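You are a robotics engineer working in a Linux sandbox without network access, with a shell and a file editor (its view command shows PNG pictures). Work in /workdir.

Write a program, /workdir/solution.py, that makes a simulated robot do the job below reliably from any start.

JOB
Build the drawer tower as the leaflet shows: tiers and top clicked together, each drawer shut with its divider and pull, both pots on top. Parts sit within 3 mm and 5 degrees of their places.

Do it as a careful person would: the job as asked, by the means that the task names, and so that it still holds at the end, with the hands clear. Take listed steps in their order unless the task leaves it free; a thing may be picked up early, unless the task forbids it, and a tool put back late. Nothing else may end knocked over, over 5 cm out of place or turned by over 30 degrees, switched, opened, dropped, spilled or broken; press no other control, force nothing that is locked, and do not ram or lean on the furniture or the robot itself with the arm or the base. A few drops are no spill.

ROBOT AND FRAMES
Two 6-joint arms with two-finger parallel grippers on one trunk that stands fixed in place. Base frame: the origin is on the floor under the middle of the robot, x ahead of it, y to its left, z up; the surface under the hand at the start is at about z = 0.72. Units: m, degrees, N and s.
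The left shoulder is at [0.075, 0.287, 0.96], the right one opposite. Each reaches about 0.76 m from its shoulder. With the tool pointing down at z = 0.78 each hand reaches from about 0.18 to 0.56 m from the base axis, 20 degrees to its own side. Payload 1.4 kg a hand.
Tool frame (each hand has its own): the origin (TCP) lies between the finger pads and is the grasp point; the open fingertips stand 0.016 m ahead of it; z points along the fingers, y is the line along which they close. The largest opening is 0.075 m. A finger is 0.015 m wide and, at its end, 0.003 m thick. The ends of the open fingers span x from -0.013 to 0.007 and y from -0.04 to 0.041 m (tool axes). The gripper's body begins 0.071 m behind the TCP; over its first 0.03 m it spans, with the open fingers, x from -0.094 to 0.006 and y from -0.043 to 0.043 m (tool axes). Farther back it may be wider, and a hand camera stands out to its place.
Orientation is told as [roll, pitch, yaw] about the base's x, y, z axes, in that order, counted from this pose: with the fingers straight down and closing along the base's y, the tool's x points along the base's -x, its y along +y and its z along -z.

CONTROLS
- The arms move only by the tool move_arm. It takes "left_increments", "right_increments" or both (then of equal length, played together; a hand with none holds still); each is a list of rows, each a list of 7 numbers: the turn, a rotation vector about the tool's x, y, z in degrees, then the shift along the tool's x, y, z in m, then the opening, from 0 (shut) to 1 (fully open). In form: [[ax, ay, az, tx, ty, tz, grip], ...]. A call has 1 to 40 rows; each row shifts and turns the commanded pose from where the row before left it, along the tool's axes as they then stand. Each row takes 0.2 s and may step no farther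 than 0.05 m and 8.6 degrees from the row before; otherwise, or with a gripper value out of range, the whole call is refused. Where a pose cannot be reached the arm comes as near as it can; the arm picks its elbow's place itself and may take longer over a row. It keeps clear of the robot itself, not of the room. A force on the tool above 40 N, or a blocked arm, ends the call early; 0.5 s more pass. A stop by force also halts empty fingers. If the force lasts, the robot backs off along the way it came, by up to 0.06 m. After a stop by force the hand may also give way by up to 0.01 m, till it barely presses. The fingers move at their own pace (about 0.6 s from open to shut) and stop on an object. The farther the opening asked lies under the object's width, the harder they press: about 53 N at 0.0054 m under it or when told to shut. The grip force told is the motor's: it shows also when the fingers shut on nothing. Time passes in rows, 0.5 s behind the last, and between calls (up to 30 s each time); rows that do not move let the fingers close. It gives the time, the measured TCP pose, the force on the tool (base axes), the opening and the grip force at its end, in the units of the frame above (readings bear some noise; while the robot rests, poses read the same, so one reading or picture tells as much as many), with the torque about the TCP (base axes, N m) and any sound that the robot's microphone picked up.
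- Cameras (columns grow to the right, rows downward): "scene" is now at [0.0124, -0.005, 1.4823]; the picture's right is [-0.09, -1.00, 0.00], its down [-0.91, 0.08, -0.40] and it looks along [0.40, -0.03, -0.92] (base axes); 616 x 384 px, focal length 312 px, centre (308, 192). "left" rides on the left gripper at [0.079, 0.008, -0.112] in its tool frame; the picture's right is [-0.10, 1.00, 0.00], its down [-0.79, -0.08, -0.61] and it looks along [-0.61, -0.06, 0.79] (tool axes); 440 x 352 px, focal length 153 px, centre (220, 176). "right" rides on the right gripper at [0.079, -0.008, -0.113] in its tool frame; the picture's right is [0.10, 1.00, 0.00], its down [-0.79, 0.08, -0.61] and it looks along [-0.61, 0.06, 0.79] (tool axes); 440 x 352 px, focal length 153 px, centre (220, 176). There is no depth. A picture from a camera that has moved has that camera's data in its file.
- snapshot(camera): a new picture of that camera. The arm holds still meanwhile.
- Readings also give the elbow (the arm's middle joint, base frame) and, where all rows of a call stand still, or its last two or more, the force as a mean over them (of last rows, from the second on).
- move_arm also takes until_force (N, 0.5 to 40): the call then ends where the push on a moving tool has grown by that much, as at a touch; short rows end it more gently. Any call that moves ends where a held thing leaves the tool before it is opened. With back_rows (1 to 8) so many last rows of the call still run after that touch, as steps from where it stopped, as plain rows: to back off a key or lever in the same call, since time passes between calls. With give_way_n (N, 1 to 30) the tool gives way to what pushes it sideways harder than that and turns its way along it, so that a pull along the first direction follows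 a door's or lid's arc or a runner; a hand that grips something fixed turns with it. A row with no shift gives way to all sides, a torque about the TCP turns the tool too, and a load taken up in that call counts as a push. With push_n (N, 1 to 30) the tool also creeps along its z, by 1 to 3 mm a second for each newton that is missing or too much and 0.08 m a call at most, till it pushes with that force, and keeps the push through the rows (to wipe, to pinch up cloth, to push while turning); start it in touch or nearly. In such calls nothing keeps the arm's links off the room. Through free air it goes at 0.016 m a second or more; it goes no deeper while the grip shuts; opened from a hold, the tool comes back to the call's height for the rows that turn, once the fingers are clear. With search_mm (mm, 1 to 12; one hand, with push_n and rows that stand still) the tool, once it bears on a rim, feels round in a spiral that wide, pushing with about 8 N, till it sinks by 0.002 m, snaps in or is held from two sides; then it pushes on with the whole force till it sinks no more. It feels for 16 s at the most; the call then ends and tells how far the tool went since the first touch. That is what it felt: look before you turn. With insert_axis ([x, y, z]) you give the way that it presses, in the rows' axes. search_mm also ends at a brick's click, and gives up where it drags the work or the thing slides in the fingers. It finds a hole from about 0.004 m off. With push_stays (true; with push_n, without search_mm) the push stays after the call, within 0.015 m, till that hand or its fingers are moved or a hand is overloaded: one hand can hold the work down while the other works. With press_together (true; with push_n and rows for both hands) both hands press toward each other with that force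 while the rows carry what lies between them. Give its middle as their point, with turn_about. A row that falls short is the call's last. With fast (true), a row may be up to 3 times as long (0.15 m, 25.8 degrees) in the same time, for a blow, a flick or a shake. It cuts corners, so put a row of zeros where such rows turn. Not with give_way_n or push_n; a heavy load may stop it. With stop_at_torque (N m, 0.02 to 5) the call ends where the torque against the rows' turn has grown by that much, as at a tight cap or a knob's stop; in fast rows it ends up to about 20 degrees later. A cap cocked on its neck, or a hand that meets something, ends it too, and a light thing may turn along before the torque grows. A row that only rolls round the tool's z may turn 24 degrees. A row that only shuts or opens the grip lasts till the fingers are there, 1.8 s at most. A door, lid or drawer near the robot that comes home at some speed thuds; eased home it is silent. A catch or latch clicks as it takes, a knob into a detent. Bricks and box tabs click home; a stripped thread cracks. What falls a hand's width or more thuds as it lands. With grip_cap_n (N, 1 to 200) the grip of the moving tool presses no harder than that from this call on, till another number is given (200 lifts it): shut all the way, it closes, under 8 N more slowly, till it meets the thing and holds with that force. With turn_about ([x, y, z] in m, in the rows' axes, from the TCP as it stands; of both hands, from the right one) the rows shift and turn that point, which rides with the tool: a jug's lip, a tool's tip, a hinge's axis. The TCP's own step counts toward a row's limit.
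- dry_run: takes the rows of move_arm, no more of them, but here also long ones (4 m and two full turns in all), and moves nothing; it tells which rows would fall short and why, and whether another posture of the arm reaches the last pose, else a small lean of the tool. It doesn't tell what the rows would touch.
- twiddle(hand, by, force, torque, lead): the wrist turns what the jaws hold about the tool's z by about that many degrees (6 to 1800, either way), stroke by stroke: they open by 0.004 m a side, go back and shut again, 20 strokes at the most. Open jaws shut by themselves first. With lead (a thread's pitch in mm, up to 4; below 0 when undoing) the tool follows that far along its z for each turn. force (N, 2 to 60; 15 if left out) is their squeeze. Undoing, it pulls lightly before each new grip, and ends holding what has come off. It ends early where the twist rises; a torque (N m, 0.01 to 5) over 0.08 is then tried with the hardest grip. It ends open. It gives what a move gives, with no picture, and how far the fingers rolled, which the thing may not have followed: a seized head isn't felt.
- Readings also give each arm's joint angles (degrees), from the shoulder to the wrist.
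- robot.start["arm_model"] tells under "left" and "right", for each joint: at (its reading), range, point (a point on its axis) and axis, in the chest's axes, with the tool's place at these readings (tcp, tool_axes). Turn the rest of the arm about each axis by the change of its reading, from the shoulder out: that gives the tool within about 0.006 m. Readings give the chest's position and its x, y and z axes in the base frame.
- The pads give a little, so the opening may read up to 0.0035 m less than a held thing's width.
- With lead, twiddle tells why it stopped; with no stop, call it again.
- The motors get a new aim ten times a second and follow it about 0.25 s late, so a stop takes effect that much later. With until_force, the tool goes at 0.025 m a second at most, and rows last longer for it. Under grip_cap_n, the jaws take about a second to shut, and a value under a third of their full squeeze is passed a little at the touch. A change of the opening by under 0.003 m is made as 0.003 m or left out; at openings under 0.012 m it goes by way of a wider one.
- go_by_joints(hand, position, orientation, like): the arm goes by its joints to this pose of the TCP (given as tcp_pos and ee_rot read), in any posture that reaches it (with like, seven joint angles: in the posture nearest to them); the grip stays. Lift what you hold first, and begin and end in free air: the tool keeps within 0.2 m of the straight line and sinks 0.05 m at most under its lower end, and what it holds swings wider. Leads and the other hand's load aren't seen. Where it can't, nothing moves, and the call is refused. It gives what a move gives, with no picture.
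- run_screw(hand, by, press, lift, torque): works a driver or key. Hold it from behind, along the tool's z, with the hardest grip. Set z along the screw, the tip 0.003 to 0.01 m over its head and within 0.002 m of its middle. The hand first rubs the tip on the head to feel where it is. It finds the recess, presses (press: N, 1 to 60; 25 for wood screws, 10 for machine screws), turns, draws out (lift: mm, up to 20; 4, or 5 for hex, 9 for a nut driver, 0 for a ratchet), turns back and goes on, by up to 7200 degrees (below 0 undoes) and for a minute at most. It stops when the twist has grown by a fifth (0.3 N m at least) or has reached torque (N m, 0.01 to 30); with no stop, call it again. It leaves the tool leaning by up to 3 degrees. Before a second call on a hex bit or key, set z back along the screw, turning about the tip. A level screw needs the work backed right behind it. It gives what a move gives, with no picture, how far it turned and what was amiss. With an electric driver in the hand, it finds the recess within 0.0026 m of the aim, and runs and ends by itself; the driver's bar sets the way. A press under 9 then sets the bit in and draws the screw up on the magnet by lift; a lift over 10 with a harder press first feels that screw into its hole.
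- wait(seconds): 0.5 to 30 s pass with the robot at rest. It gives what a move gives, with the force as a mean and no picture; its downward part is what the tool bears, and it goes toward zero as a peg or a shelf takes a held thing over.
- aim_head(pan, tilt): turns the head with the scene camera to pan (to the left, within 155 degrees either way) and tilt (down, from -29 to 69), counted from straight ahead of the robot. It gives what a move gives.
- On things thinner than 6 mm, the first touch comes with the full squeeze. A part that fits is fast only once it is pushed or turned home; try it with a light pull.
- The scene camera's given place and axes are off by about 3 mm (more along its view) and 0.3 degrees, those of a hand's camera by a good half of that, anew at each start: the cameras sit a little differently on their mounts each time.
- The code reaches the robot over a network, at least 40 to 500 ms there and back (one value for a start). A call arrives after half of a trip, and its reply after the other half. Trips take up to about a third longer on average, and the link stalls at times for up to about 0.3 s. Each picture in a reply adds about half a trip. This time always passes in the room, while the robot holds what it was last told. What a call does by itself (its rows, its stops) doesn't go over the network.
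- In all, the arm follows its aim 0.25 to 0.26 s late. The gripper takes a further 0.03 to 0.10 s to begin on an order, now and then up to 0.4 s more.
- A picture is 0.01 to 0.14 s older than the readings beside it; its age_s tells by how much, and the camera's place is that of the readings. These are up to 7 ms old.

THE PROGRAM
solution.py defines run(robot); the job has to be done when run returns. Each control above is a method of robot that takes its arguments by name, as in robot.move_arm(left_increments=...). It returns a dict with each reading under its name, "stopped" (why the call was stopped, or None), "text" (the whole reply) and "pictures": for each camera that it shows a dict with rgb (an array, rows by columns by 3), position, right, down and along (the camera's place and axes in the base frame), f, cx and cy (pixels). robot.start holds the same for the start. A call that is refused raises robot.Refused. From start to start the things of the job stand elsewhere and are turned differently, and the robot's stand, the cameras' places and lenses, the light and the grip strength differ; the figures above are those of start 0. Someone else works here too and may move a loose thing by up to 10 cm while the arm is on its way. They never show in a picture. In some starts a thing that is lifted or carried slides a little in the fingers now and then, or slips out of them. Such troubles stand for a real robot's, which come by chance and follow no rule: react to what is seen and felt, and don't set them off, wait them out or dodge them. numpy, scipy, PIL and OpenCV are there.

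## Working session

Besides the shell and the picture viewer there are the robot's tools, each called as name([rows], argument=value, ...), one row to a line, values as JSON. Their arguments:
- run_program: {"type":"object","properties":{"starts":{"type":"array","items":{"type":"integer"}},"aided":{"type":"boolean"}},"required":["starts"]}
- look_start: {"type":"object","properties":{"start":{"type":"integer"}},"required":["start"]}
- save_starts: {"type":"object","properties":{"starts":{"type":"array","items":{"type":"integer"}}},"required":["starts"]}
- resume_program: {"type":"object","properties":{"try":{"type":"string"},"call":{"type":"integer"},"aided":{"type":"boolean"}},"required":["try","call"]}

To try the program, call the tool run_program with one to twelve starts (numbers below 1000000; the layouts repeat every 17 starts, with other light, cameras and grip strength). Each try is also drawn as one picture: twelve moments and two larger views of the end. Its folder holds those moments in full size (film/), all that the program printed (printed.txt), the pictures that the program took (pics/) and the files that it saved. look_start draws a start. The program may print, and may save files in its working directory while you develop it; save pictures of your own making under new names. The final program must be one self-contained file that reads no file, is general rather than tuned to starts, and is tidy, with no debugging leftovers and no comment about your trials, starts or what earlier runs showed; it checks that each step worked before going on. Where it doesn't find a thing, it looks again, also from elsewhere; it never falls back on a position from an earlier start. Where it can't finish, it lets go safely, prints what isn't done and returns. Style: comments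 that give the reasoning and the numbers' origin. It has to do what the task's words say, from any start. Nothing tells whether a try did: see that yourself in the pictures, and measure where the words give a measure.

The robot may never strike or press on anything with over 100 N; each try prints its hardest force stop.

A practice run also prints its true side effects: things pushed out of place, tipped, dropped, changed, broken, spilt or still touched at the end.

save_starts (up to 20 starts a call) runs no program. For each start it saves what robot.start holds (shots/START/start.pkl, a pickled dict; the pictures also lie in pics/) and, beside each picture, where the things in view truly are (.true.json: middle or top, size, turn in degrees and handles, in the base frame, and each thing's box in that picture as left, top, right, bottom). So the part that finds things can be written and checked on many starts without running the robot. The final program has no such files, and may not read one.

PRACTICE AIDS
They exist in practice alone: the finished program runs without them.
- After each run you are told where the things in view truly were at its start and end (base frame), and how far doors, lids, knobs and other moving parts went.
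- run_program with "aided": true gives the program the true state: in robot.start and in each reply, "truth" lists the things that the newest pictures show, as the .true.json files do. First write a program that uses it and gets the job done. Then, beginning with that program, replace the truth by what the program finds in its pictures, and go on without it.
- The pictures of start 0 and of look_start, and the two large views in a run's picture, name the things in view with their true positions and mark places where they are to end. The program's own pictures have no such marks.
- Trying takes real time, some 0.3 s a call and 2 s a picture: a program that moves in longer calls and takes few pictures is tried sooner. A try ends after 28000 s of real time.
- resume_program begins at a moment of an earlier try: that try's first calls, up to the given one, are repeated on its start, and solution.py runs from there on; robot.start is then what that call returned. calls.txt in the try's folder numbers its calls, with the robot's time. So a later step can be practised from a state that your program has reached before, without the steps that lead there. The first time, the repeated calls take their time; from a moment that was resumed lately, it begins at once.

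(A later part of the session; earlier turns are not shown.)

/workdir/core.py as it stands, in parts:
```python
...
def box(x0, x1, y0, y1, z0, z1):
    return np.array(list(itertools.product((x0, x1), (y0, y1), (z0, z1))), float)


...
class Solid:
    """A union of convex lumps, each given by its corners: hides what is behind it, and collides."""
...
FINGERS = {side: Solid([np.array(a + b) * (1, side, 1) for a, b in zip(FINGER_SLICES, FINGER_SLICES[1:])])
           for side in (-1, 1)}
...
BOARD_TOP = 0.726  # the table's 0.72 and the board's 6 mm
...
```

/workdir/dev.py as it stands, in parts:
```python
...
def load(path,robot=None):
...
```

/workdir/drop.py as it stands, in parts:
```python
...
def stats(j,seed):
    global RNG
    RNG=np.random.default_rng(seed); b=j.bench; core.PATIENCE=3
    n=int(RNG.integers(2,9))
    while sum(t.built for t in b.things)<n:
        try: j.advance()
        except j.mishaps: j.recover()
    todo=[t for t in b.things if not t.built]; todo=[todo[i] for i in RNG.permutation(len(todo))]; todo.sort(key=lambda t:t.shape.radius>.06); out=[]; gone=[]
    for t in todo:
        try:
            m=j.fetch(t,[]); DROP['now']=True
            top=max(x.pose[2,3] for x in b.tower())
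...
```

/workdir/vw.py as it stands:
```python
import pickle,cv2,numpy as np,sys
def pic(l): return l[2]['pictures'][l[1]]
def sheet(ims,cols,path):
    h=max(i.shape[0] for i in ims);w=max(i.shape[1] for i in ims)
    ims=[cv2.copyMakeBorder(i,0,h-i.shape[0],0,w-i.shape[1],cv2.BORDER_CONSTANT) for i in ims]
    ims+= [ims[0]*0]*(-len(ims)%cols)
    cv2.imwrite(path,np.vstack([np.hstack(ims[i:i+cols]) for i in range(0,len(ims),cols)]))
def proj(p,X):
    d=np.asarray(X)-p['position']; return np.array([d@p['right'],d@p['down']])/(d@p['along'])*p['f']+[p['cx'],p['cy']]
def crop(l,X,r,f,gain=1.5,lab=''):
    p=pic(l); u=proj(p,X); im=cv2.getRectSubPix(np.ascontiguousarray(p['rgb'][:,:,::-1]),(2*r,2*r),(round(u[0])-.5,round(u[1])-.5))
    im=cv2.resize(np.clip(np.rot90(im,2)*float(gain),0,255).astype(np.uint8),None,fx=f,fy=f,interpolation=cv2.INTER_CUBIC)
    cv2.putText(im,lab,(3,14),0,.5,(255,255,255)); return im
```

run_program(starts=[0,1,2,3,4,5], aided=true)

```text
start 0: the program ran to its end; ended at 448 s after 220 calls; force stops 0; side effects: none; picture: runs/044_start0/film.png
truly, at the start (base frame, m): drawer tier middle [0.399, -0.083, 0.751], turned -9.0 degrees; drawer pull middle [0.336, -0.334, 0.736], turned -94.0 degrees; small drawer middle [0.229, 0.146, 0.743], turned 134.0 degrees; drawer divider middle [0.48, -0.366, 0.741], turned -90.0 degrees; drawer pull middle [0.273, -0.417, 0.736], turned 90.0 degrees; small drawer middle [0.251, -0.12, 0.743], turned -86.0 degrees; drawer divider middle [0.428, -0.366, 0.741], turned -90.0 degrees; drawer divider middle [0.376, -0.366, 0.741], turned -90.0 degrees; drawer pull middle [0.208, -0.275, 0.736], turned 106.0 degrees; small drawer middle [0.246, 0.327, 0.743], turned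 -35.0 degrees; pen cup middle [0.204, -0.377, 0.756], turned -73.0 degrees; clip pot middle [0.286, -0.001, 0.743], turned 94.0 degrees; drawer tier middle [0.467, 0.332, 0.751], turned 136.0 degrees; drawer tier middle [0.479, 0.089, 0.751], turned -70.0 degrees; top tray middle [0.449, -0.24, 0.736], turned -74.0 degrees; work board middle [0.356, -0.066, 0.727], turned -90.0 degrees
truly, at the end (base frame, m): drawer tier middle [0.347, -0.02, 0.751], turned -45.0 degrees; drawer pull middle [0.3, -0.067, 0.802], turned -45.0 degrees; small drawer middle [0.346, -0.021, 0.795], turned -45.0 degrees; drawer divider middle [0.48, -0.366, 0.741], turned -90.0 degrees; drawer pull middle [0.273, -0.417, 0.736], turned 90.0 degrees; small drawer middle [0.345, -0.021, 0.75], turned -45.0 degrees; drawer divider middle [0.428, -0.366, 0.741], turned -90.0 degrees; drawer pull middle [0.299, -0.067, 0.757], turned -45.0 degrees; small drawer middle [0.246, 0.327, 0.743], turned -35.0 degrees; pen cup middle [0.358, -0.164, 0.756], turned -103.0 degrees; clip pot middle [0.351, 0.156, 0.743], turned 90.0 degrees; drawer tier middle [0.347, -0.02, 0.795], turned -45.0 degrees; drawer tier middle [0.479, 0.089, 0.751], turned -70.0 degrees; top tray middle [0.449, -0.24, 0.736], turned -74.0 degrees; work board middle [0.356, -0.066, 0.727], turned -90.0 degrees; drawer tower leaflet middle [0.673, -0.03, 0.853], turned -88.0 degrees
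Traceback (most recent call last):
  File "/workdir/drop.py", line 49, in stats
    b.fixed.append((HEAP[t.shape.radius>.06],pose(x['centre']),t.colour))
                    ~~~~^^^^^^^^^^^^^^^^^^^^
TypeError: list indices must be integers or slices, not numpy.bool

start 1: the program ran to its end; ended at 478 s after 248 calls; force stops 0; side effects: none; picture: runs/044_start1/film.png
truly, at the start (base frame, m): drawer tier middle [0.428, -0.024, 0.751], turned -89.0 degrees; drawer pull middle [0.296, -0.273, 0.736], turned 97.0 degrees; small drawer middle [0.311, 0.165, 0.743], turned 35.0 degrees; drawer divider middle [0.491, -0.323, 0.741], turned -89.0 degrees; drawer pull middle [0.199, -0.228, 0.736], turned -104.0 degrees; small drawer middle [0.255, -0.084, 0.743], turned -85.0 degrees; drawer divider middle [0.439, -0.324, 0.741], turned -89.0 degrees; drawer divider middle [0.387, -0.325, 0.741], turned -89.0 degrees; drawer pull middle [0.308, -0.373, 0.736], turned 168.0 degrees; small drawer middle [0.226, 0.316, 0.743], turned 169.0 degrees; pen cup middle [0.286, -0.184, 0.756], turned -69.0 degrees; clip pot middle [0.31, 0.048, 0.743], turned 12.0 degrees; drawer tier middle [0.466, 0.338, 0.751], turned 29.0 degrees; drawer tier middle [0.492, 0.112, 0.751], turned 84.0 degrees; top tray middle [0.486, -0.184, 0.736], turned 37.0 degrees; work board middle [0.358, -0.026, 0.727], turned -89.0 degrees
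truly, at the end (base frame, m): drawer tier middle [0.355, -0.041, 0.751], turned -45.0 degrees; drawer pull middle [0.308, -0.088, 0.757], turned -45.0 degrees; small drawer middle [0.354, -0.042, 0.75], turned -45.0 degrees; drawer divider middle [0.363, -0.25, 0.741], turned -111.0 degrees; drawer pull middle [0.308, -0.089, 0.802], turned -45.0 degrees; small drawer middle [0.417, -0.423, 0.743], turned 92.0 degrees; drawer divider middle [0.362, -0.033, 0.796], turned 135.0 degrees; drawer pull middle [0.309, -0.373, 0.736], turned 168.0 degrees; small drawer middle [0.354, -0.042, 0.795], turned -45.0 degrees; pen cup middle [0.286, -0.184, 0.756], turned -69.0 degrees; clip pot middle [0.311, 0.048, 0.743], turned 12.0 degrees; drawer tier middle [0.355, -0.041, 0.795], turned -45.0 degrees; drawer tier middle [0.492, 0.112, 0.751], turned 84.0 degrees; top tray middle [0.486, -0.184, 0.736], turned 37.0 degrees; work board middle [0.358, -0.026, 0.727], turned -89.0 degrees; drawer tower leaflet middle [0.68, -0.03, 0.853], turned -90.0 degrees
Traceback (most recent call last):
  File "/workdir/drop.py", line 49, in stats
    b.fixed.append((HEAP[t.shape.radius>.06],pose(x['centre']),t.colour))
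                    ~~~~^^^^^^^^^^^^^^^^^^^^
TypeError: list indices must be integers or slices, not numpy.bool

start 2: the program ran to its end; ended at 421 s after 214 calls; force stops 0; side effects: none; picture: runs/044_start2/film.png
truly, at the start (base frame, m): drawer tier middle [0.522, 0.004, 0.751], turned -91.0 degrees; drawer pull middle [0.339, -0.223, 0.736], turned -103.0 degrees; small drawer middle [0.336, 0.172, 0.743], turned -139.0 degrees; drawer divider middle [0.571, -0.297, 0.741], turned -91.0 degrees; drawer pull middle [0.291, -0.215, 0.736], turned -63.0 degrees; small drawer middle [0.346, -0.047, 0.743], turned -87.0 degrees; drawer divider middle [0.519, -0.296, 0.741], turned -91.0 degrees; drawer divider middle [0.467, -0.295, 0.741], turned -91.0 degrees; drawer pull middle [0.32, -0.308, 0.736], turned 21.0 degrees; small drawer middle [0.336, 0.401, 0.743], turned 151.0 degrees; pen cup middle [0.404, -0.189, 0.756], turned -79.0 degrees; clip pot middle [0.358, 0.063, 0.743], turned -79.0 degrees; drawer tier middle [0.573, 0.354, 0.751], turned -96.0 degrees; drawer tier middle [0.497, 0.149, 0.751], turned 83.0 degrees; top tray middle [0.531, -0.137, 0.736], turned -81.0 degrees; work board middle [0.452, 0.006, 0.727], turned -91.0 degrees
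truly, at the end (base frame, m): drawer tier middle [0.355, -0.02, 0.751], turned -45.0 degrees; drawer pull middle [0.306, -0.066, 0.758], turned -46.0 degrees; small drawer middle [0.354, -0.021, 0.75], turned -46.0 degrees; drawer divider middle [0.571, -0.297, 0.741], turned -91.0 degrees; drawer pull middle [0.292, -0.222, 0.736], turned -113.0 degrees; small drawer middle [0.353, -0.021, 0.795], turned -45.0 degrees; drawer divider middle [0.418, -0.271, 0.727], turned -110.0 degrees; drawer pull middle [0.32, -0.308, 0.736], turned 21.0 degrees; small drawer middle [0.336, 0.401, 0.743], turned 151.0 degrees; pen cup middle [0.404, -0.189, 0.756], turned -79.0 degrees; clip pot middle [0.399, 0.253, 0.743], turned -46.0 degrees; drawer tier middle [0.355, -0.02, 0.795], turned -45.0 degrees; drawer tier middle [0.497, 0.149, 0.751], turned 83.0 degrees; top tray middle [0.531, -0.137, 0.736], turned -81.0 degrees; work board middle [0.452, 0.006, 0.727], turned -91.0 degrees
Traceback (most recent call last):
  File "/workdir/drop.py", line 49, in stats
    b.fixed.append((HEAP[t.shape.radius>.06],pose(x['centre']),t.colour))
                    ~~~~^^^^^^^^^^^^^^^^^^^^
TypeError: list indices must be integers or slices, not numpy.bool

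start 3: the program ran to its end; ended at 266 s after 142 calls; force stops 0; side effects: none; picture: runs/044_start3/film.png
truly, at the start (base frame, m): drawer tier middle [0.48, -0.08, 0.751], turned -90.0 degrees; drawer pull middle [0.297, -0.324, 0.736], turned -65.0 degrees; small drawer middle [0.296, 0.156, 0.743], turned -134.0 degrees; drawer divider middle [0.535, -0.38, 0.741], turned -90.0 degrees; drawer pull middle [0.286, -0.411, 0.736], turned -28.0 degrees; small drawer middle [0.305, -0.135, 0.743], turned -86.0 degrees; drawer divider middle [0.483, -0.38, 0.741], turned -90.0 degrees; drawer divider middle [0.431, -0.38, 0.741], turned -90.0 degrees; drawer pull middle [0.377, -0.267, 0.736], turned 31.0 degrees; small drawer middle [0.302, 0.328, 0.743], turned 159.0 degrees; pen cup middle [0.247, -0.253, 0.756], turned 140.0 degrees; clip pot middle [0.358, -0.037, 0.743], turned 63.0 degrees; drawer tier middle [0.534, 0.246, 0.751], turned -152.0 degrees; drawer tier middle [0.495, 0.075, 0.751], turned -86.0 degrees; top tray middle [0.545, -0.22, 0.736], turned -111.0 degrees; work board middle [0.41, -0.08, 0.727], turned -90.0 degrees
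truly, at the end (base frame, m): drawer tier middle [0.342, -0.021, 0.751], turned -45.0 degrees; drawer pull middle [0.297, -0.324, 0.736], turned -65.0 degrees; small drawer middle [0.296, 0.156, 0.743], turned -134.0 degrees; drawer divider middle [0.535, -0.38, 0.741], turned -90.0 degrees; drawer pull middle [0.28, -0.401, 0.736], turned 43.0 degrees; small drawer middle [0.34, -0.022, 0.75], turned -45.0 degrees; drawer divider middle [0.454, -0.376, 0.727], turned -90.0 degrees; drawer divider middle [0.431, -0.38, 0.741], turned -90.0 degrees; drawer pull middle [0.377, -0.267, 0.736], turned 31.0 degrees; small drawer middle [0.302, 0.328, 0.743], turned 160.0 degrees; pen cup middle [0.255, -0.252, 0.756], turned 140.0 degrees; clip pot middle [0.405, 0.199, 0.743], turned 67.0 degrees; drawer tier middle [0.534, 0.246, 0.751], turned -152.0 degrees; drawer tier middle [0.495, 0.075, 0.751], turned -86.0 degrees; top tray middle [0.545, -0.22, 0.736], turned -111.0 degrees; work board middle [0.41, -0.08, 0.727], turned -90.0 degrees
Traceback (most recent call last):
  File "/workdir/drop.py", line 49, in stats
    b.fixed.append((HEAP[t.shape.radius>.06],pose(x['centre']),t.colour))
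                    ~~~~^^^^^^^^^^^^^^^^^^^^
TypeError: list indices must be integers or slices, not numpy.bool

start 4: the program ran to its end; ended at 438 s after 219 calls; force stops 0; side effects: none; picture: runs/044_start4/film.png
truly, at the start (base frame, m): drawer tier middle [0.514, 0.084, 0.751], turned 82.0 degrees; drawer pull middle [0.333, -0.235, 0.736], turned -79.0 degrees; small drawer middle [0.304, 0.229, 0.743], turned -102.0 degrees; drawer divider middle [0.527, -0.222, 0.741], turned -91.0 degrees; drawer pull middle [0.256, -0.254, 0.736], turned -51.0 degrees; small drawer middle [0.303, 0.029, 0.743], turned -87.0 degrees; drawer divider middle [0.475, -0.221, 0.741], turned -91.0 degrees; drawer divider middle [0.423, -0.219, 0.741], turned -91.0 degrees; drawer pull middle [0.239, -0.055, 0.736], turned -156.0 degrees; small drawer middle [0.346, 0.452, 0.743], turned -41.0 degrees; pen cup middle [0.372, -0.131, 0.756], turned -66.0 degrees; clip pot middle [0.299, 0.131, 0.743], turned 88.0 degrees; drawer tier middle [0.542, 0.411, 0.751], turned -177.0 degrees; drawer tier middle [0.498, 0.234, 0.751], turned -87.0 degrees; top tray middle [0.5, -0.044, 0.736], turned -95.0 degrees; work board middle [0.409, 0.081, 0.727], turned -91.0 degrees
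truly, at the end (base frame, m): drawer tier middle [0.348, -0.002, 0.751], turned -45.0 degrees; drawer pull middle [0.333, -0.235, 0.736], turned -79.0 degrees; small drawer middle [0.346, -0.004, 0.75], turned -45.0 degrees; drawer divider middle [0.327, -0.022, 0.796], turned -18.0 degrees; drawer pull middle [0.257, -0.254, 0.736], turned -51.0 degrees; small drawer middle [0.346, -0.003, 0.795], turned -45.0 degrees; drawer divider middle [0.475, -0.221, 0.741], turned -91.0 degrees; drawer pull middle [0.3, -0.049, 0.757], turned -45.0 degrees; small drawer middle [0.346, 0.452, 0.743], turned -41.0 degrees; pen cup middle [0.373, -0.148, 0.756], turned -68.0 degrees; clip pot middle [0.299, 0.131, 0.743], turned 88.0 degrees; drawer tier middle [0.348, -0.002, 0.795], turned -45.0 degrees; drawer tier middle [0.498, 0.234, 0.751], turned -87.0 degrees; top tray middle [0.5, -0.044, 0.736], turned -95.0 degrees; work board middle [0.409, 0.081, 0.727], turned -91.0 degrees; drawer tower leaflet middle [0.732, 0.081, 0.853], turned -96.0 degrees
Traceback (most recent call last):
  File "/workdir/drop.py", line 49, in stats
    b.fixed.append((HEAP[t.shape.radius>.06],pose(x['centre']),t.colour))
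                    ~~~~^^^^^^^^^^^^^^^^^^^^
TypeError: list indices must be integers or slices, not numpy.bool

start 5: the program ran to its end; ended at 396 s after 177 calls; force stops 0; side effects: none; picture: runs/044_start5/film.png
truly, at the start (base frame, m): drawer tier middle [0.431, 0.018, 0.751], turned 14.0 degrees; drawer pull middle [0.313, -0.175, 0.736], turned 175.0 degrees; small drawer middle [0.254, 0.242, 0.743], turned -9.0 degrees; drawer divider middle [0.484, -0.274, 0.741], turned -92.0 degrees; drawer pull middle [0.306, -0.29, 0.736], turned -107.0 degrees; small drawer middle [0.263, -0.021, 0.743], turned -88.0 degrees; drawer divider middle [0.432, -0.272, 0.741], turned -92.0 degrees; drawer divider middle [0.38, -0.27, 0.741], turned -92.0 degrees; drawer pull middle [0.264, -0.266, 0.736], turned -2.0 degrees; small drawer middle [0.287, 0.398, 0.743], turned 63.0 degrees; pen cup middle [0.218, -0.164, 0.756], turned -148.0 degrees; clip pot middle [0.291, 0.125, 0.743], turned 93.0 degrees; drawer tier middle [0.463, 0.406, 0.751], turned 16.0 degrees; drawer tier middle [0.46, 0.182, 0.751], turned -88.0 degrees; top tray middle [0.449, -0.132, 0.736], turned -96.0 degrees; work board middle [0.37, 0.031, 0.727], turned -92.0 degrees
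truly, at the end (base frame, m): drawer tier middle [0.346, -0.019, 0.751], turned -44.0 degrees; drawer pull middle [0.3, -0.067, 0.757], turned -44.0 degrees; small drawer middle [0.346, -0.02, 0.75], turned -44.0 degrees; drawer divider middle [0.484, -0.274, 0.741], turned -92.0 degrees; drawer pull middle [0.326, -0.269, 0.736], turned -101.0 degrees; small drawer middle [0.345, -0.02, 0.795], turned -44.0 degrees; drawer divider middle [0.432, -0.272, 0.741], turned -92.0 degrees; drawer pull middle [0.264, -0.266, 0.736], turned -2.0 degrees; small drawer middle [0.287, 0.398, 0.743], turned 63.0 degrees; pen cup middle [0.219, -0.164, 0.756], turned -148.0 degrees; clip pot middle [0.291, 0.125, 0.743], turned 93.0 degrees; drawer tier middle [0.346, -0.019, 0.795], turned -44.0 degrees; drawer tier middle [0.46, 0.182, 0.751], turned -88.0 degrees; top tray middle [0.449, -0.132, 0.736], turned -96.0 degrees; work board middle [0.37, 0.031, 0.727], turned -92.0 degrees
Traceback (most recent call last):
  File "/workdir/drop.py", line 49, in stats
    b.fixed.append((HEAP[t.shape.radius>.06],pose(x['centre']),t.colour))
                    ~~~~^^^^^^^^^^^^^^^^^^^^
TypeError: list indices must be integers or slices, not numpy.bool
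```

```bash
cd /workdir; sed -i 's/HEAP\[t.shape.radius>.06\]/HEAP[int(t.shape.radius>.06)]/; s/RNG.integers(2,9)/RNG.integers(2,7)/' drop.py; grep -h -E "DROP|LIES" runs/044*/log.txt | cut -c1-200
```

```text
DROP pen cup row 11 of 16 at [ 0.352 -0.116  0.855] n=208
LIES pen cup [([0.358, -0.164, 0.756], 0)] seeds [[ 0.34  -0.16   0.756]
DROP divider row 8 of 9 at [ 0.361 -0.25   0.757] n=236
LIES divider [([0.363, -0.25, 0.741], 0)] seeds [[ 0.356 -0.256  0.741]
DROP divider row 6 of 9 at [ 0.418 -0.275  0.782] n=201
LIES divider [([0.418, -0.271, 0.727], 90)] seeds [[ 0.412 -0.268  0.741]
DROP divider row 3 of 11 at [ 0.453 -0.358  0.808] n=130
LIES divider [([0.454, -0.376, 0.727], 90)] seeds [[ 0.452 -0.376  0.741]
DROP divider row 23 of 25 at [ 0.345 -0.001  0.859] n=207
LIES divider [([0.327, -0.022, 0.796], 61)] seeds [[ 0.34  -0.02   0.741]
DROP pull row 3 of 11 at [ 0.348 -0.213  0.828] n=165
LIES pull [([0.326, -0.269, 0.736], 0)] seeds [[ 0.324 -0.268  0.736]
```

run_program(starts=[6,7,8,9,10], aided=true)

```text
start 6: the program ran to its end; ended at 633 s after 328 calls; force stops 0; side effects: none; picture: runs/045_start6/film.png
truly, at the start (base frame, m): drawer tier middle [0.483, -0.01, 0.751], turned -90.0 degrees; drawer pull middle [0.275, -0.36, 0.736], turned 34.0 degrees; small drawer middle [0.327, 0.169, 0.743], turned -94.0 degrees; drawer divider middle [0.541, -0.31, 0.741], turned -90.0 degrees; drawer pull middle [0.348, -0.187, 0.736], turned -57.0 degrees; small drawer middle [0.309, -0.067, 0.743], turned -86.0 degrees; drawer divider middle [0.489, -0.31, 0.741], turned -90.0 degrees; drawer divider middle [0.437, -0.31, 0.741], turned -90.0 degrees; drawer pull middle [0.354, -0.318, 0.736], turned -67.0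 degrees; small drawer middle [0.314, 0.366, 0.743], turned -71.0 degrees; pen cup middle [0.364, -0.249, 0.756], turned 17.0 degrees; clip pot middle [0.301, 0.055, 0.743], turned 100.0 degrees; drawer tier middle [0.502, 0.317, 0.751], turned 28.0 degrees; drawer tier middle [0.494, 0.111, 0.751], turned -94.0 degrees; top tray middle [0.53, -0.147, 0.736], turned -173.0 degrees; work board middle [0.413, -0.011, 0.727], turned -90.0 degrees
truly, at the end (base frame, m): drawer tier middle [0.354, -0.028, 0.751], turned -45.0 degrees; drawer pull middle [0.261, -0.366, 0.736], turned -179.0 degrees; small drawer middle [0.354, -0.03, 0.75], turned -45.0 degrees; drawer divider middle [0.492, -0.252, 0.732], turned -51.0 degrees; drawer pull middle [0.308, -0.076, 0.758], turned -45.0 degrees; small drawer middle [0.363, -0.416, 0.743], turned 1.0 degrees; drawer divider middle [0.355, -0.023, 0.738], turned -169.0 degrees; drawer divider middle [0.379, -0.17, 0.727], turned 19.0 degrees; drawer pull middle [0.386, -0.257, 0.736], turned -61.0 degrees; small drawer middle [0.281, 0.367, 0.743], turned -164.0 degrees; pen cup middle [0.311, -0.241, 0.756], turned 17.0 degrees; clip pot middle [0.301, 0.055, 0.743], turned 100.0 degrees; drawer tier middle [0.493, 0.218, 0.79], turned 8.0 degrees; drawer tier middle [0.483, 0.138, 0.751], turned 158.0 degrees; top tray middle [0.328, 0.186, 0.736], turned -111.0 degrees; work board middle [0.413, -0.011, 0.727], turned -90.0 degrees

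start 7: the program ran to its end; ended at 671 s after 324 calls; force stops 0; side effects: none; picture: runs/045_start7/film.png
truly, at the start (base frame, m): drawer tier middle [0.43, 0.02, 0.751], turned -90.0 degrees; drawer pull middle [0.322, -0.204, 0.736], turned 60.0 degrees; small drawer middle [0.275, 0.2, 0.743], turned -94.0 degrees; drawer divider middle [0.485, -0.28, 0.741], turned -90.0 degrees; drawer pull middle [0.292, -0.256, 0.736], turned -81.0 degrees; small drawer middle [0.271, -0.016, 0.743], turned 34.0 degrees; drawer divider middle [0.433, -0.28, 0.741], turned -90.0 degrees; drawer divider middle [0.381, -0.28, 0.741], turned -90.0 degrees; drawer pull middle [0.186, -0.317, 0.736], turned -33.0 degrees; small drawer middle [0.222, 0.399, 0.743], turned -4.0 degrees; pen cup middle [0.215, -0.197, 0.756], turned 2.0 degrees; clip pot middle [0.257, 0.106, 0.743], turned -82.0 degrees; drawer tier middle [0.453, 0.426, 0.751], turned 103.0 degrees; drawer tier middle [0.468, 0.179, 0.751], turned -109.0 degrees; top tray middle [0.463, -0.112, 0.736], turned 98.0 degrees; work board middle [0.36, 0.02, 0.727], turned -90.0 degrees
truly, at the end (base frame, m): drawer tier middle [0.344, -0.019, 0.751], turned -45.0 degrees; drawer pull middle [0.307, -0.206, 0.736], turned 90.0 degrees; small drawer middle [0.343, -0.02, 0.75], turned -45.0 degrees; drawer divider middle [0.469, -0.24, 0.734], turned -115.0 degrees; drawer pull middle [0.314, -0.139, 0.736], turned -67.0 degrees; small drawer middle [0.288, -0.384, 0.743], turned 0.0 degrees; drawer divider middle [0.454, -0.304, 0.738], turned -106.0 degrees; drawer divider middle [0.397, -0.23, 0.732], turned -61.0 degrees; drawer pull middle [0.173, -0.344, 0.732], turned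 -24.0 degrees; small drawer middle [0.333, 0.329, 0.743], turned -8.0 degrees; pen cup middle [0.257, -0.256, 0.756], turned 1.0 degrees; clip pot middle [0.293, 0.045, 0.746], turned -138.0 degrees; drawer tier middle [0.445, 0.371, 0.751], turned 83.0 degrees; drawer tier middle [0.439, 0.186, 0.751], turned -93.0 degrees; top tray middle [0.457, -0.13, 0.736], turned 90.0 degrees; work board middle [0.36, 0.02, 0.727], turned -90.0 degrees

start 8: the program ran to its end; ended at 718 s after 343 calls; force stops 0; side effects: none; picture: runs/045_start8/film.png
truly, at the start (base frame, m): drawer tier middle [0.535, -0.092, 0.751], turned 95.0 degrees; drawer pull middle [0.298, -0.208, 0.736], turned 115.0 degrees; small drawer middle [0.325, 0.1, 0.743], turned -94.0 degrees; drawer divider middle [0.535, -0.38, 0.741], turned -90.0 degrees; drawer pull middle [0.3, -0.382, 0.736], turned 63.0 degrees; small drawer middle [0.296, -0.044, 0.743], turned -1.0 degrees; drawer divider middle [0.483, -0.38, 0.741], turned -90.0 degrees; drawer divider middle [0.431, -0.38, 0.741], turned -90.0 degrees; drawer pull middle [0.291, -0.284, 0.736], turned 38.0 degrees; small drawer middle [0.349, 0.287, 0.743], turned 56.0 degrees; pen cup middle [0.389, -0.244, 0.756], turned -2.0 degrees; clip pot middle [0.408, -0.025, 0.743], turned -64.0 degrees; drawer tier middle [0.519, 0.324, 0.751], turned 139.0 degrees; drawer tier middle [0.509, 0.129, 0.751], turned 161.0 degrees; top tray middle [0.54, -0.24, 0.736], turned -15.0 degrees; work board middle [0.41, -0.08, 0.727], turned -90.0 degrees
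truly, at the end (base frame, m): drawer tier middle [0.338, -0.046, 0.751], turned -45.0 degrees; drawer pull middle [0.29, -0.093, 0.757], turned -45.0 degrees; small drawer middle [0.337, -0.047, 0.75], turned -45.0 degrees; drawer divider middle [0.341, -0.044, 0.763], turned 160.0 degrees; drawer pull middle [0.306, -0.381, 0.736], turned -46.0 degrees; small drawer middle [0.391, -0.202, 0.766], turned -42.0 degrees; drawer divider middle [0.345, -0.039, 0.752], turned 135.0 degrees; drawer pull middle [0.325, -0.163, 0.736], turned -6.0 degrees; small drawer middle [0.367, 0.275, 0.743], turned 39.0 degrees; pen cup middle [0.312, -0.065, 0.758], turned -127.0 degrees; clip pot middle [0.37, -0.272, 0.746], turned -164.0 degrees; drawer tier middle [0.478, 0.22, 0.751], turned 128.0 degrees; drawer tier middle [0.283, 0.143, 0.751], turned -90.0 degrees; top tray middle [0.489, -0.355, 0.745], turned -42.0 degrees; work board middle [0.41, -0.08, 0.727], turned -90.0 degrees; drawer tower leaflet middle [0.73, -0.089, 0.853], turned -93.0 degrees

start 9: the program ran to its end; ended at 615 s after 323 calls; force stops 0; side effects: none; picture: runs/045_start9/film.png
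truly, at the start (base frame, m): drawer tier middle [0.596, 0.001, 0.751], turned -107.0 degrees; drawer pull middle [0.32, -0.155, 0.736], turned -6.0 degrees; small drawer middle [0.375, 0.2, 0.743], turned -94.0 degrees; drawer divider middle [0.585, -0.28, 0.741], turned -90.0 degrees; drawer pull middle [0.298, -0.25, 0.736], turned 124.0 degrees; small drawer middle [0.403, -0.066, 0.743], turned -89.0 degrees; drawer divider middle [0.533, -0.28, 0.741], turned -90.0 degrees; drawer divider middle [0.481, -0.28, 0.741], turned -90.0 degrees; drawer pull middle [0.345, -0.283, 0.736], turned 105.0 degrees; small drawer middle [0.405, 0.395, 0.743], turned -138.0 degrees; pen cup middle [0.434, -0.178, 0.756], turned -3.0 degrees; clip pot middle [0.456, 0.073, 0.743], turned -111.0 degrees; drawer tier middle [0.569, 0.362, 0.751], turned -88.0 degrees; drawer tier middle [0.52, 0.186, 0.751], turned 82.0 degrees; top tray middle [0.545, -0.14, 0.736], turned -94.0 degrees; work board middle [0.46, 0.02, 0.727], turned -90.0 degrees
truly, at the end (base frame, m): drawer tier middle [0.37, -0.023, 0.751], turned -44.0 degrees; drawer pull middle [0.322, -0.069, 0.757], turned -45.0 degrees; small drawer middle [0.368, -0.023, 0.75], turned -45.0 degrees; drawer divider middle [0.361, -0.042, 0.755], turned 136.0 degrees; drawer pull middle [0.305, -0.256, 0.736], turned -158.0 degrees; small drawer middle [0.375, -0.405, 0.743], turned -111.0 degrees; drawer divider middle [0.399, -0.274, 0.727], turned -22.0 degrees; drawer divider middle [0.458, -0.255, 0.727], turned -91.0 degrees; drawer pull middle [0.305, -0.181, 0.736], turned -135.0 degrees; small drawer middle [0.405, 0.393, 0.743], turned 135.0 degrees; pen cup middle [0.405, -0.181, 0.756], turned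 -2.0 degrees; clip pot middle [0.379, 0.0, 0.754], turned 162.0 degrees; drawer tier middle [0.499, 0.072, 0.762], turned -62.0 degrees; drawer tier middle [0.505, 0.269, 0.751], turned 68.0 degrees; top tray middle [0.395, 0.149, 0.736], turned -29.0 degrees; work board middle [0.46, 0.02, 0.727], turned -90.0 degrees

start 10: the program ran to its end; ended at 757 s after 338 calls; force stops 0; side effects: none; picture: runs/045_start10/film.png
truly, at the start (base frame, m): drawer tier middle [0.482, 0.001, 0.751], turned -90.0 degrees; drawer pull middle [0.34, -0.219, 0.736], turned -117.0 degrees; small drawer middle [0.307, 0.148, 0.743], turned 4.0 degrees; drawer divider middle [0.537, -0.299, 0.741], turned -90.0 degrees; drawer pull middle [0.372, -0.168, 0.736], turned 23.0 degrees; small drawer middle [0.337, -0.056, 0.743], turned -89.0 degrees; drawer divider middle [0.485, -0.299, 0.741], turned -90.0 degrees; drawer divider middle [0.433, -0.299, 0.741], turned -90.0 degrees; drawer pull middle [0.274, -0.347, 0.736], turned -132.0 degrees; small drawer middle [0.318, 0.376, 0.743], turned 78.0 degrees; pen cup middle [0.276, -0.199, 0.756], turned -115.0 degrees; clip pot middle [0.322, 0.028, 0.743], turned -86.0 degrees; drawer tier middle [0.561, 0.362, 0.751], turned 161.0 degrees; drawer tier middle [0.498, 0.156, 0.751], turned -86.0 degrees; top tray middle [0.507, -0.18, 0.736], turned -94.0 degrees; work board middle [0.412, 0.001, 0.727], turned -90.0 degrees
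truly, at the end (base frame, m): drawer tier middle [0.34, -0.016, 0.751], turned -45.0 degrees; drawer pull middle [0.335, -0.247, 0.736], turned -67.0 degrees; small drawer middle [0.339, -0.017, 0.75], turned -45.0 degrees; drawer divider middle [0.343, -0.017, 0.754], turned 109.0 degrees; drawer pull middle [0.38, -0.165, 0.736], turned -9.0 degrees; small drawer middle [0.391, 0.053, 0.776], turned -46.0 degrees; drawer divider middle [0.493, -0.267, 0.736], turned -136.0 degrees; drawer divider middle [0.367, -0.296, 0.727], turned -91.0 degrees; drawer pull middle [0.392, -0.123, 0.736], turned -81.0 degrees; small drawer middle [0.31, 0.376, 0.743], turned 112.0 degrees; pen cup middle [0.259, -0.199, 0.756], turned -115.0 degrees; drawer tier middle [0.54, 0.272, 0.775], turned 132.0 degrees; drawer tier middle [0.502, 0.155, 0.751], turned -87.0 degrees; top tray middle [0.352, -0.355, 0.739], turned -148.0 degrees; work board middle [0.412, 0.001, 0.727], turned -90.0 degrees
```

```bash
cd /workdir; cat > ld.py <<'E'
from dv import *
import core,glob
core.HEAP0,core.HEAP1=[Solid([box(-22,22,-22,22,-12,12)]),Solid([box(-60,60,-60,60,-25,30)])]
def sol(n): return FINGERS[n[1]] if isinstance(n,tuple) else getattr(core,n)
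D=[dict(d,run=f[5:8]+':'+f.split('start')[1].split('/')[0]) for f in sorted(glob.glob('runs/04[45]*/drops.pkl')) for d in pickle.load(open(f,'rb'))]
if __name__=='__main__':
    for k in ('PULL','DIVIDER','POT','CUP','DRAWER','TIER','TRAY'):
        print(k,' '.join('%d:%d/%d'%(i,d['truth']['tilt'],1000*(d['truth']['centre'][2]-BOARD_TOP)) for i,d in enumerate(D) if d['shape']==k))
E
python3 ld.py; grep -h "LIES.*\[\] seeds" runs/045*/log.txt | cut -c1-100
```

```text
PULL 5:0/10 6:0/10 8:0/10 18:0/10 23:180/10 33:0/10
DIVIDER 1:0/15 2:90/1 3:90/1 4:61/70 7:81/28 9:95/17 15:90/12 16:71/6 17:90/1 24:82/8 26:82/6 27:95/12 34:36/41 35:0/15 43:90/1 44:90/29 45:90/1
POT 10:0/17 25:90/20 36:90/20 42:0/28
CUP 0:0/30 32:61/44
DRAWER 13:37/50 20:0/17 28:33/38 29:0/17 38:20/40 39:27/43 48:0/17
TIER 11:0/25 12:19/49 21:0/25 22:32/64 30:0/25 31:0/25 37:26/57 41:0/25 46:19/50 49:10/36
TRAY 14:2/13 19:0/10 40:0/19 47:45/44
```

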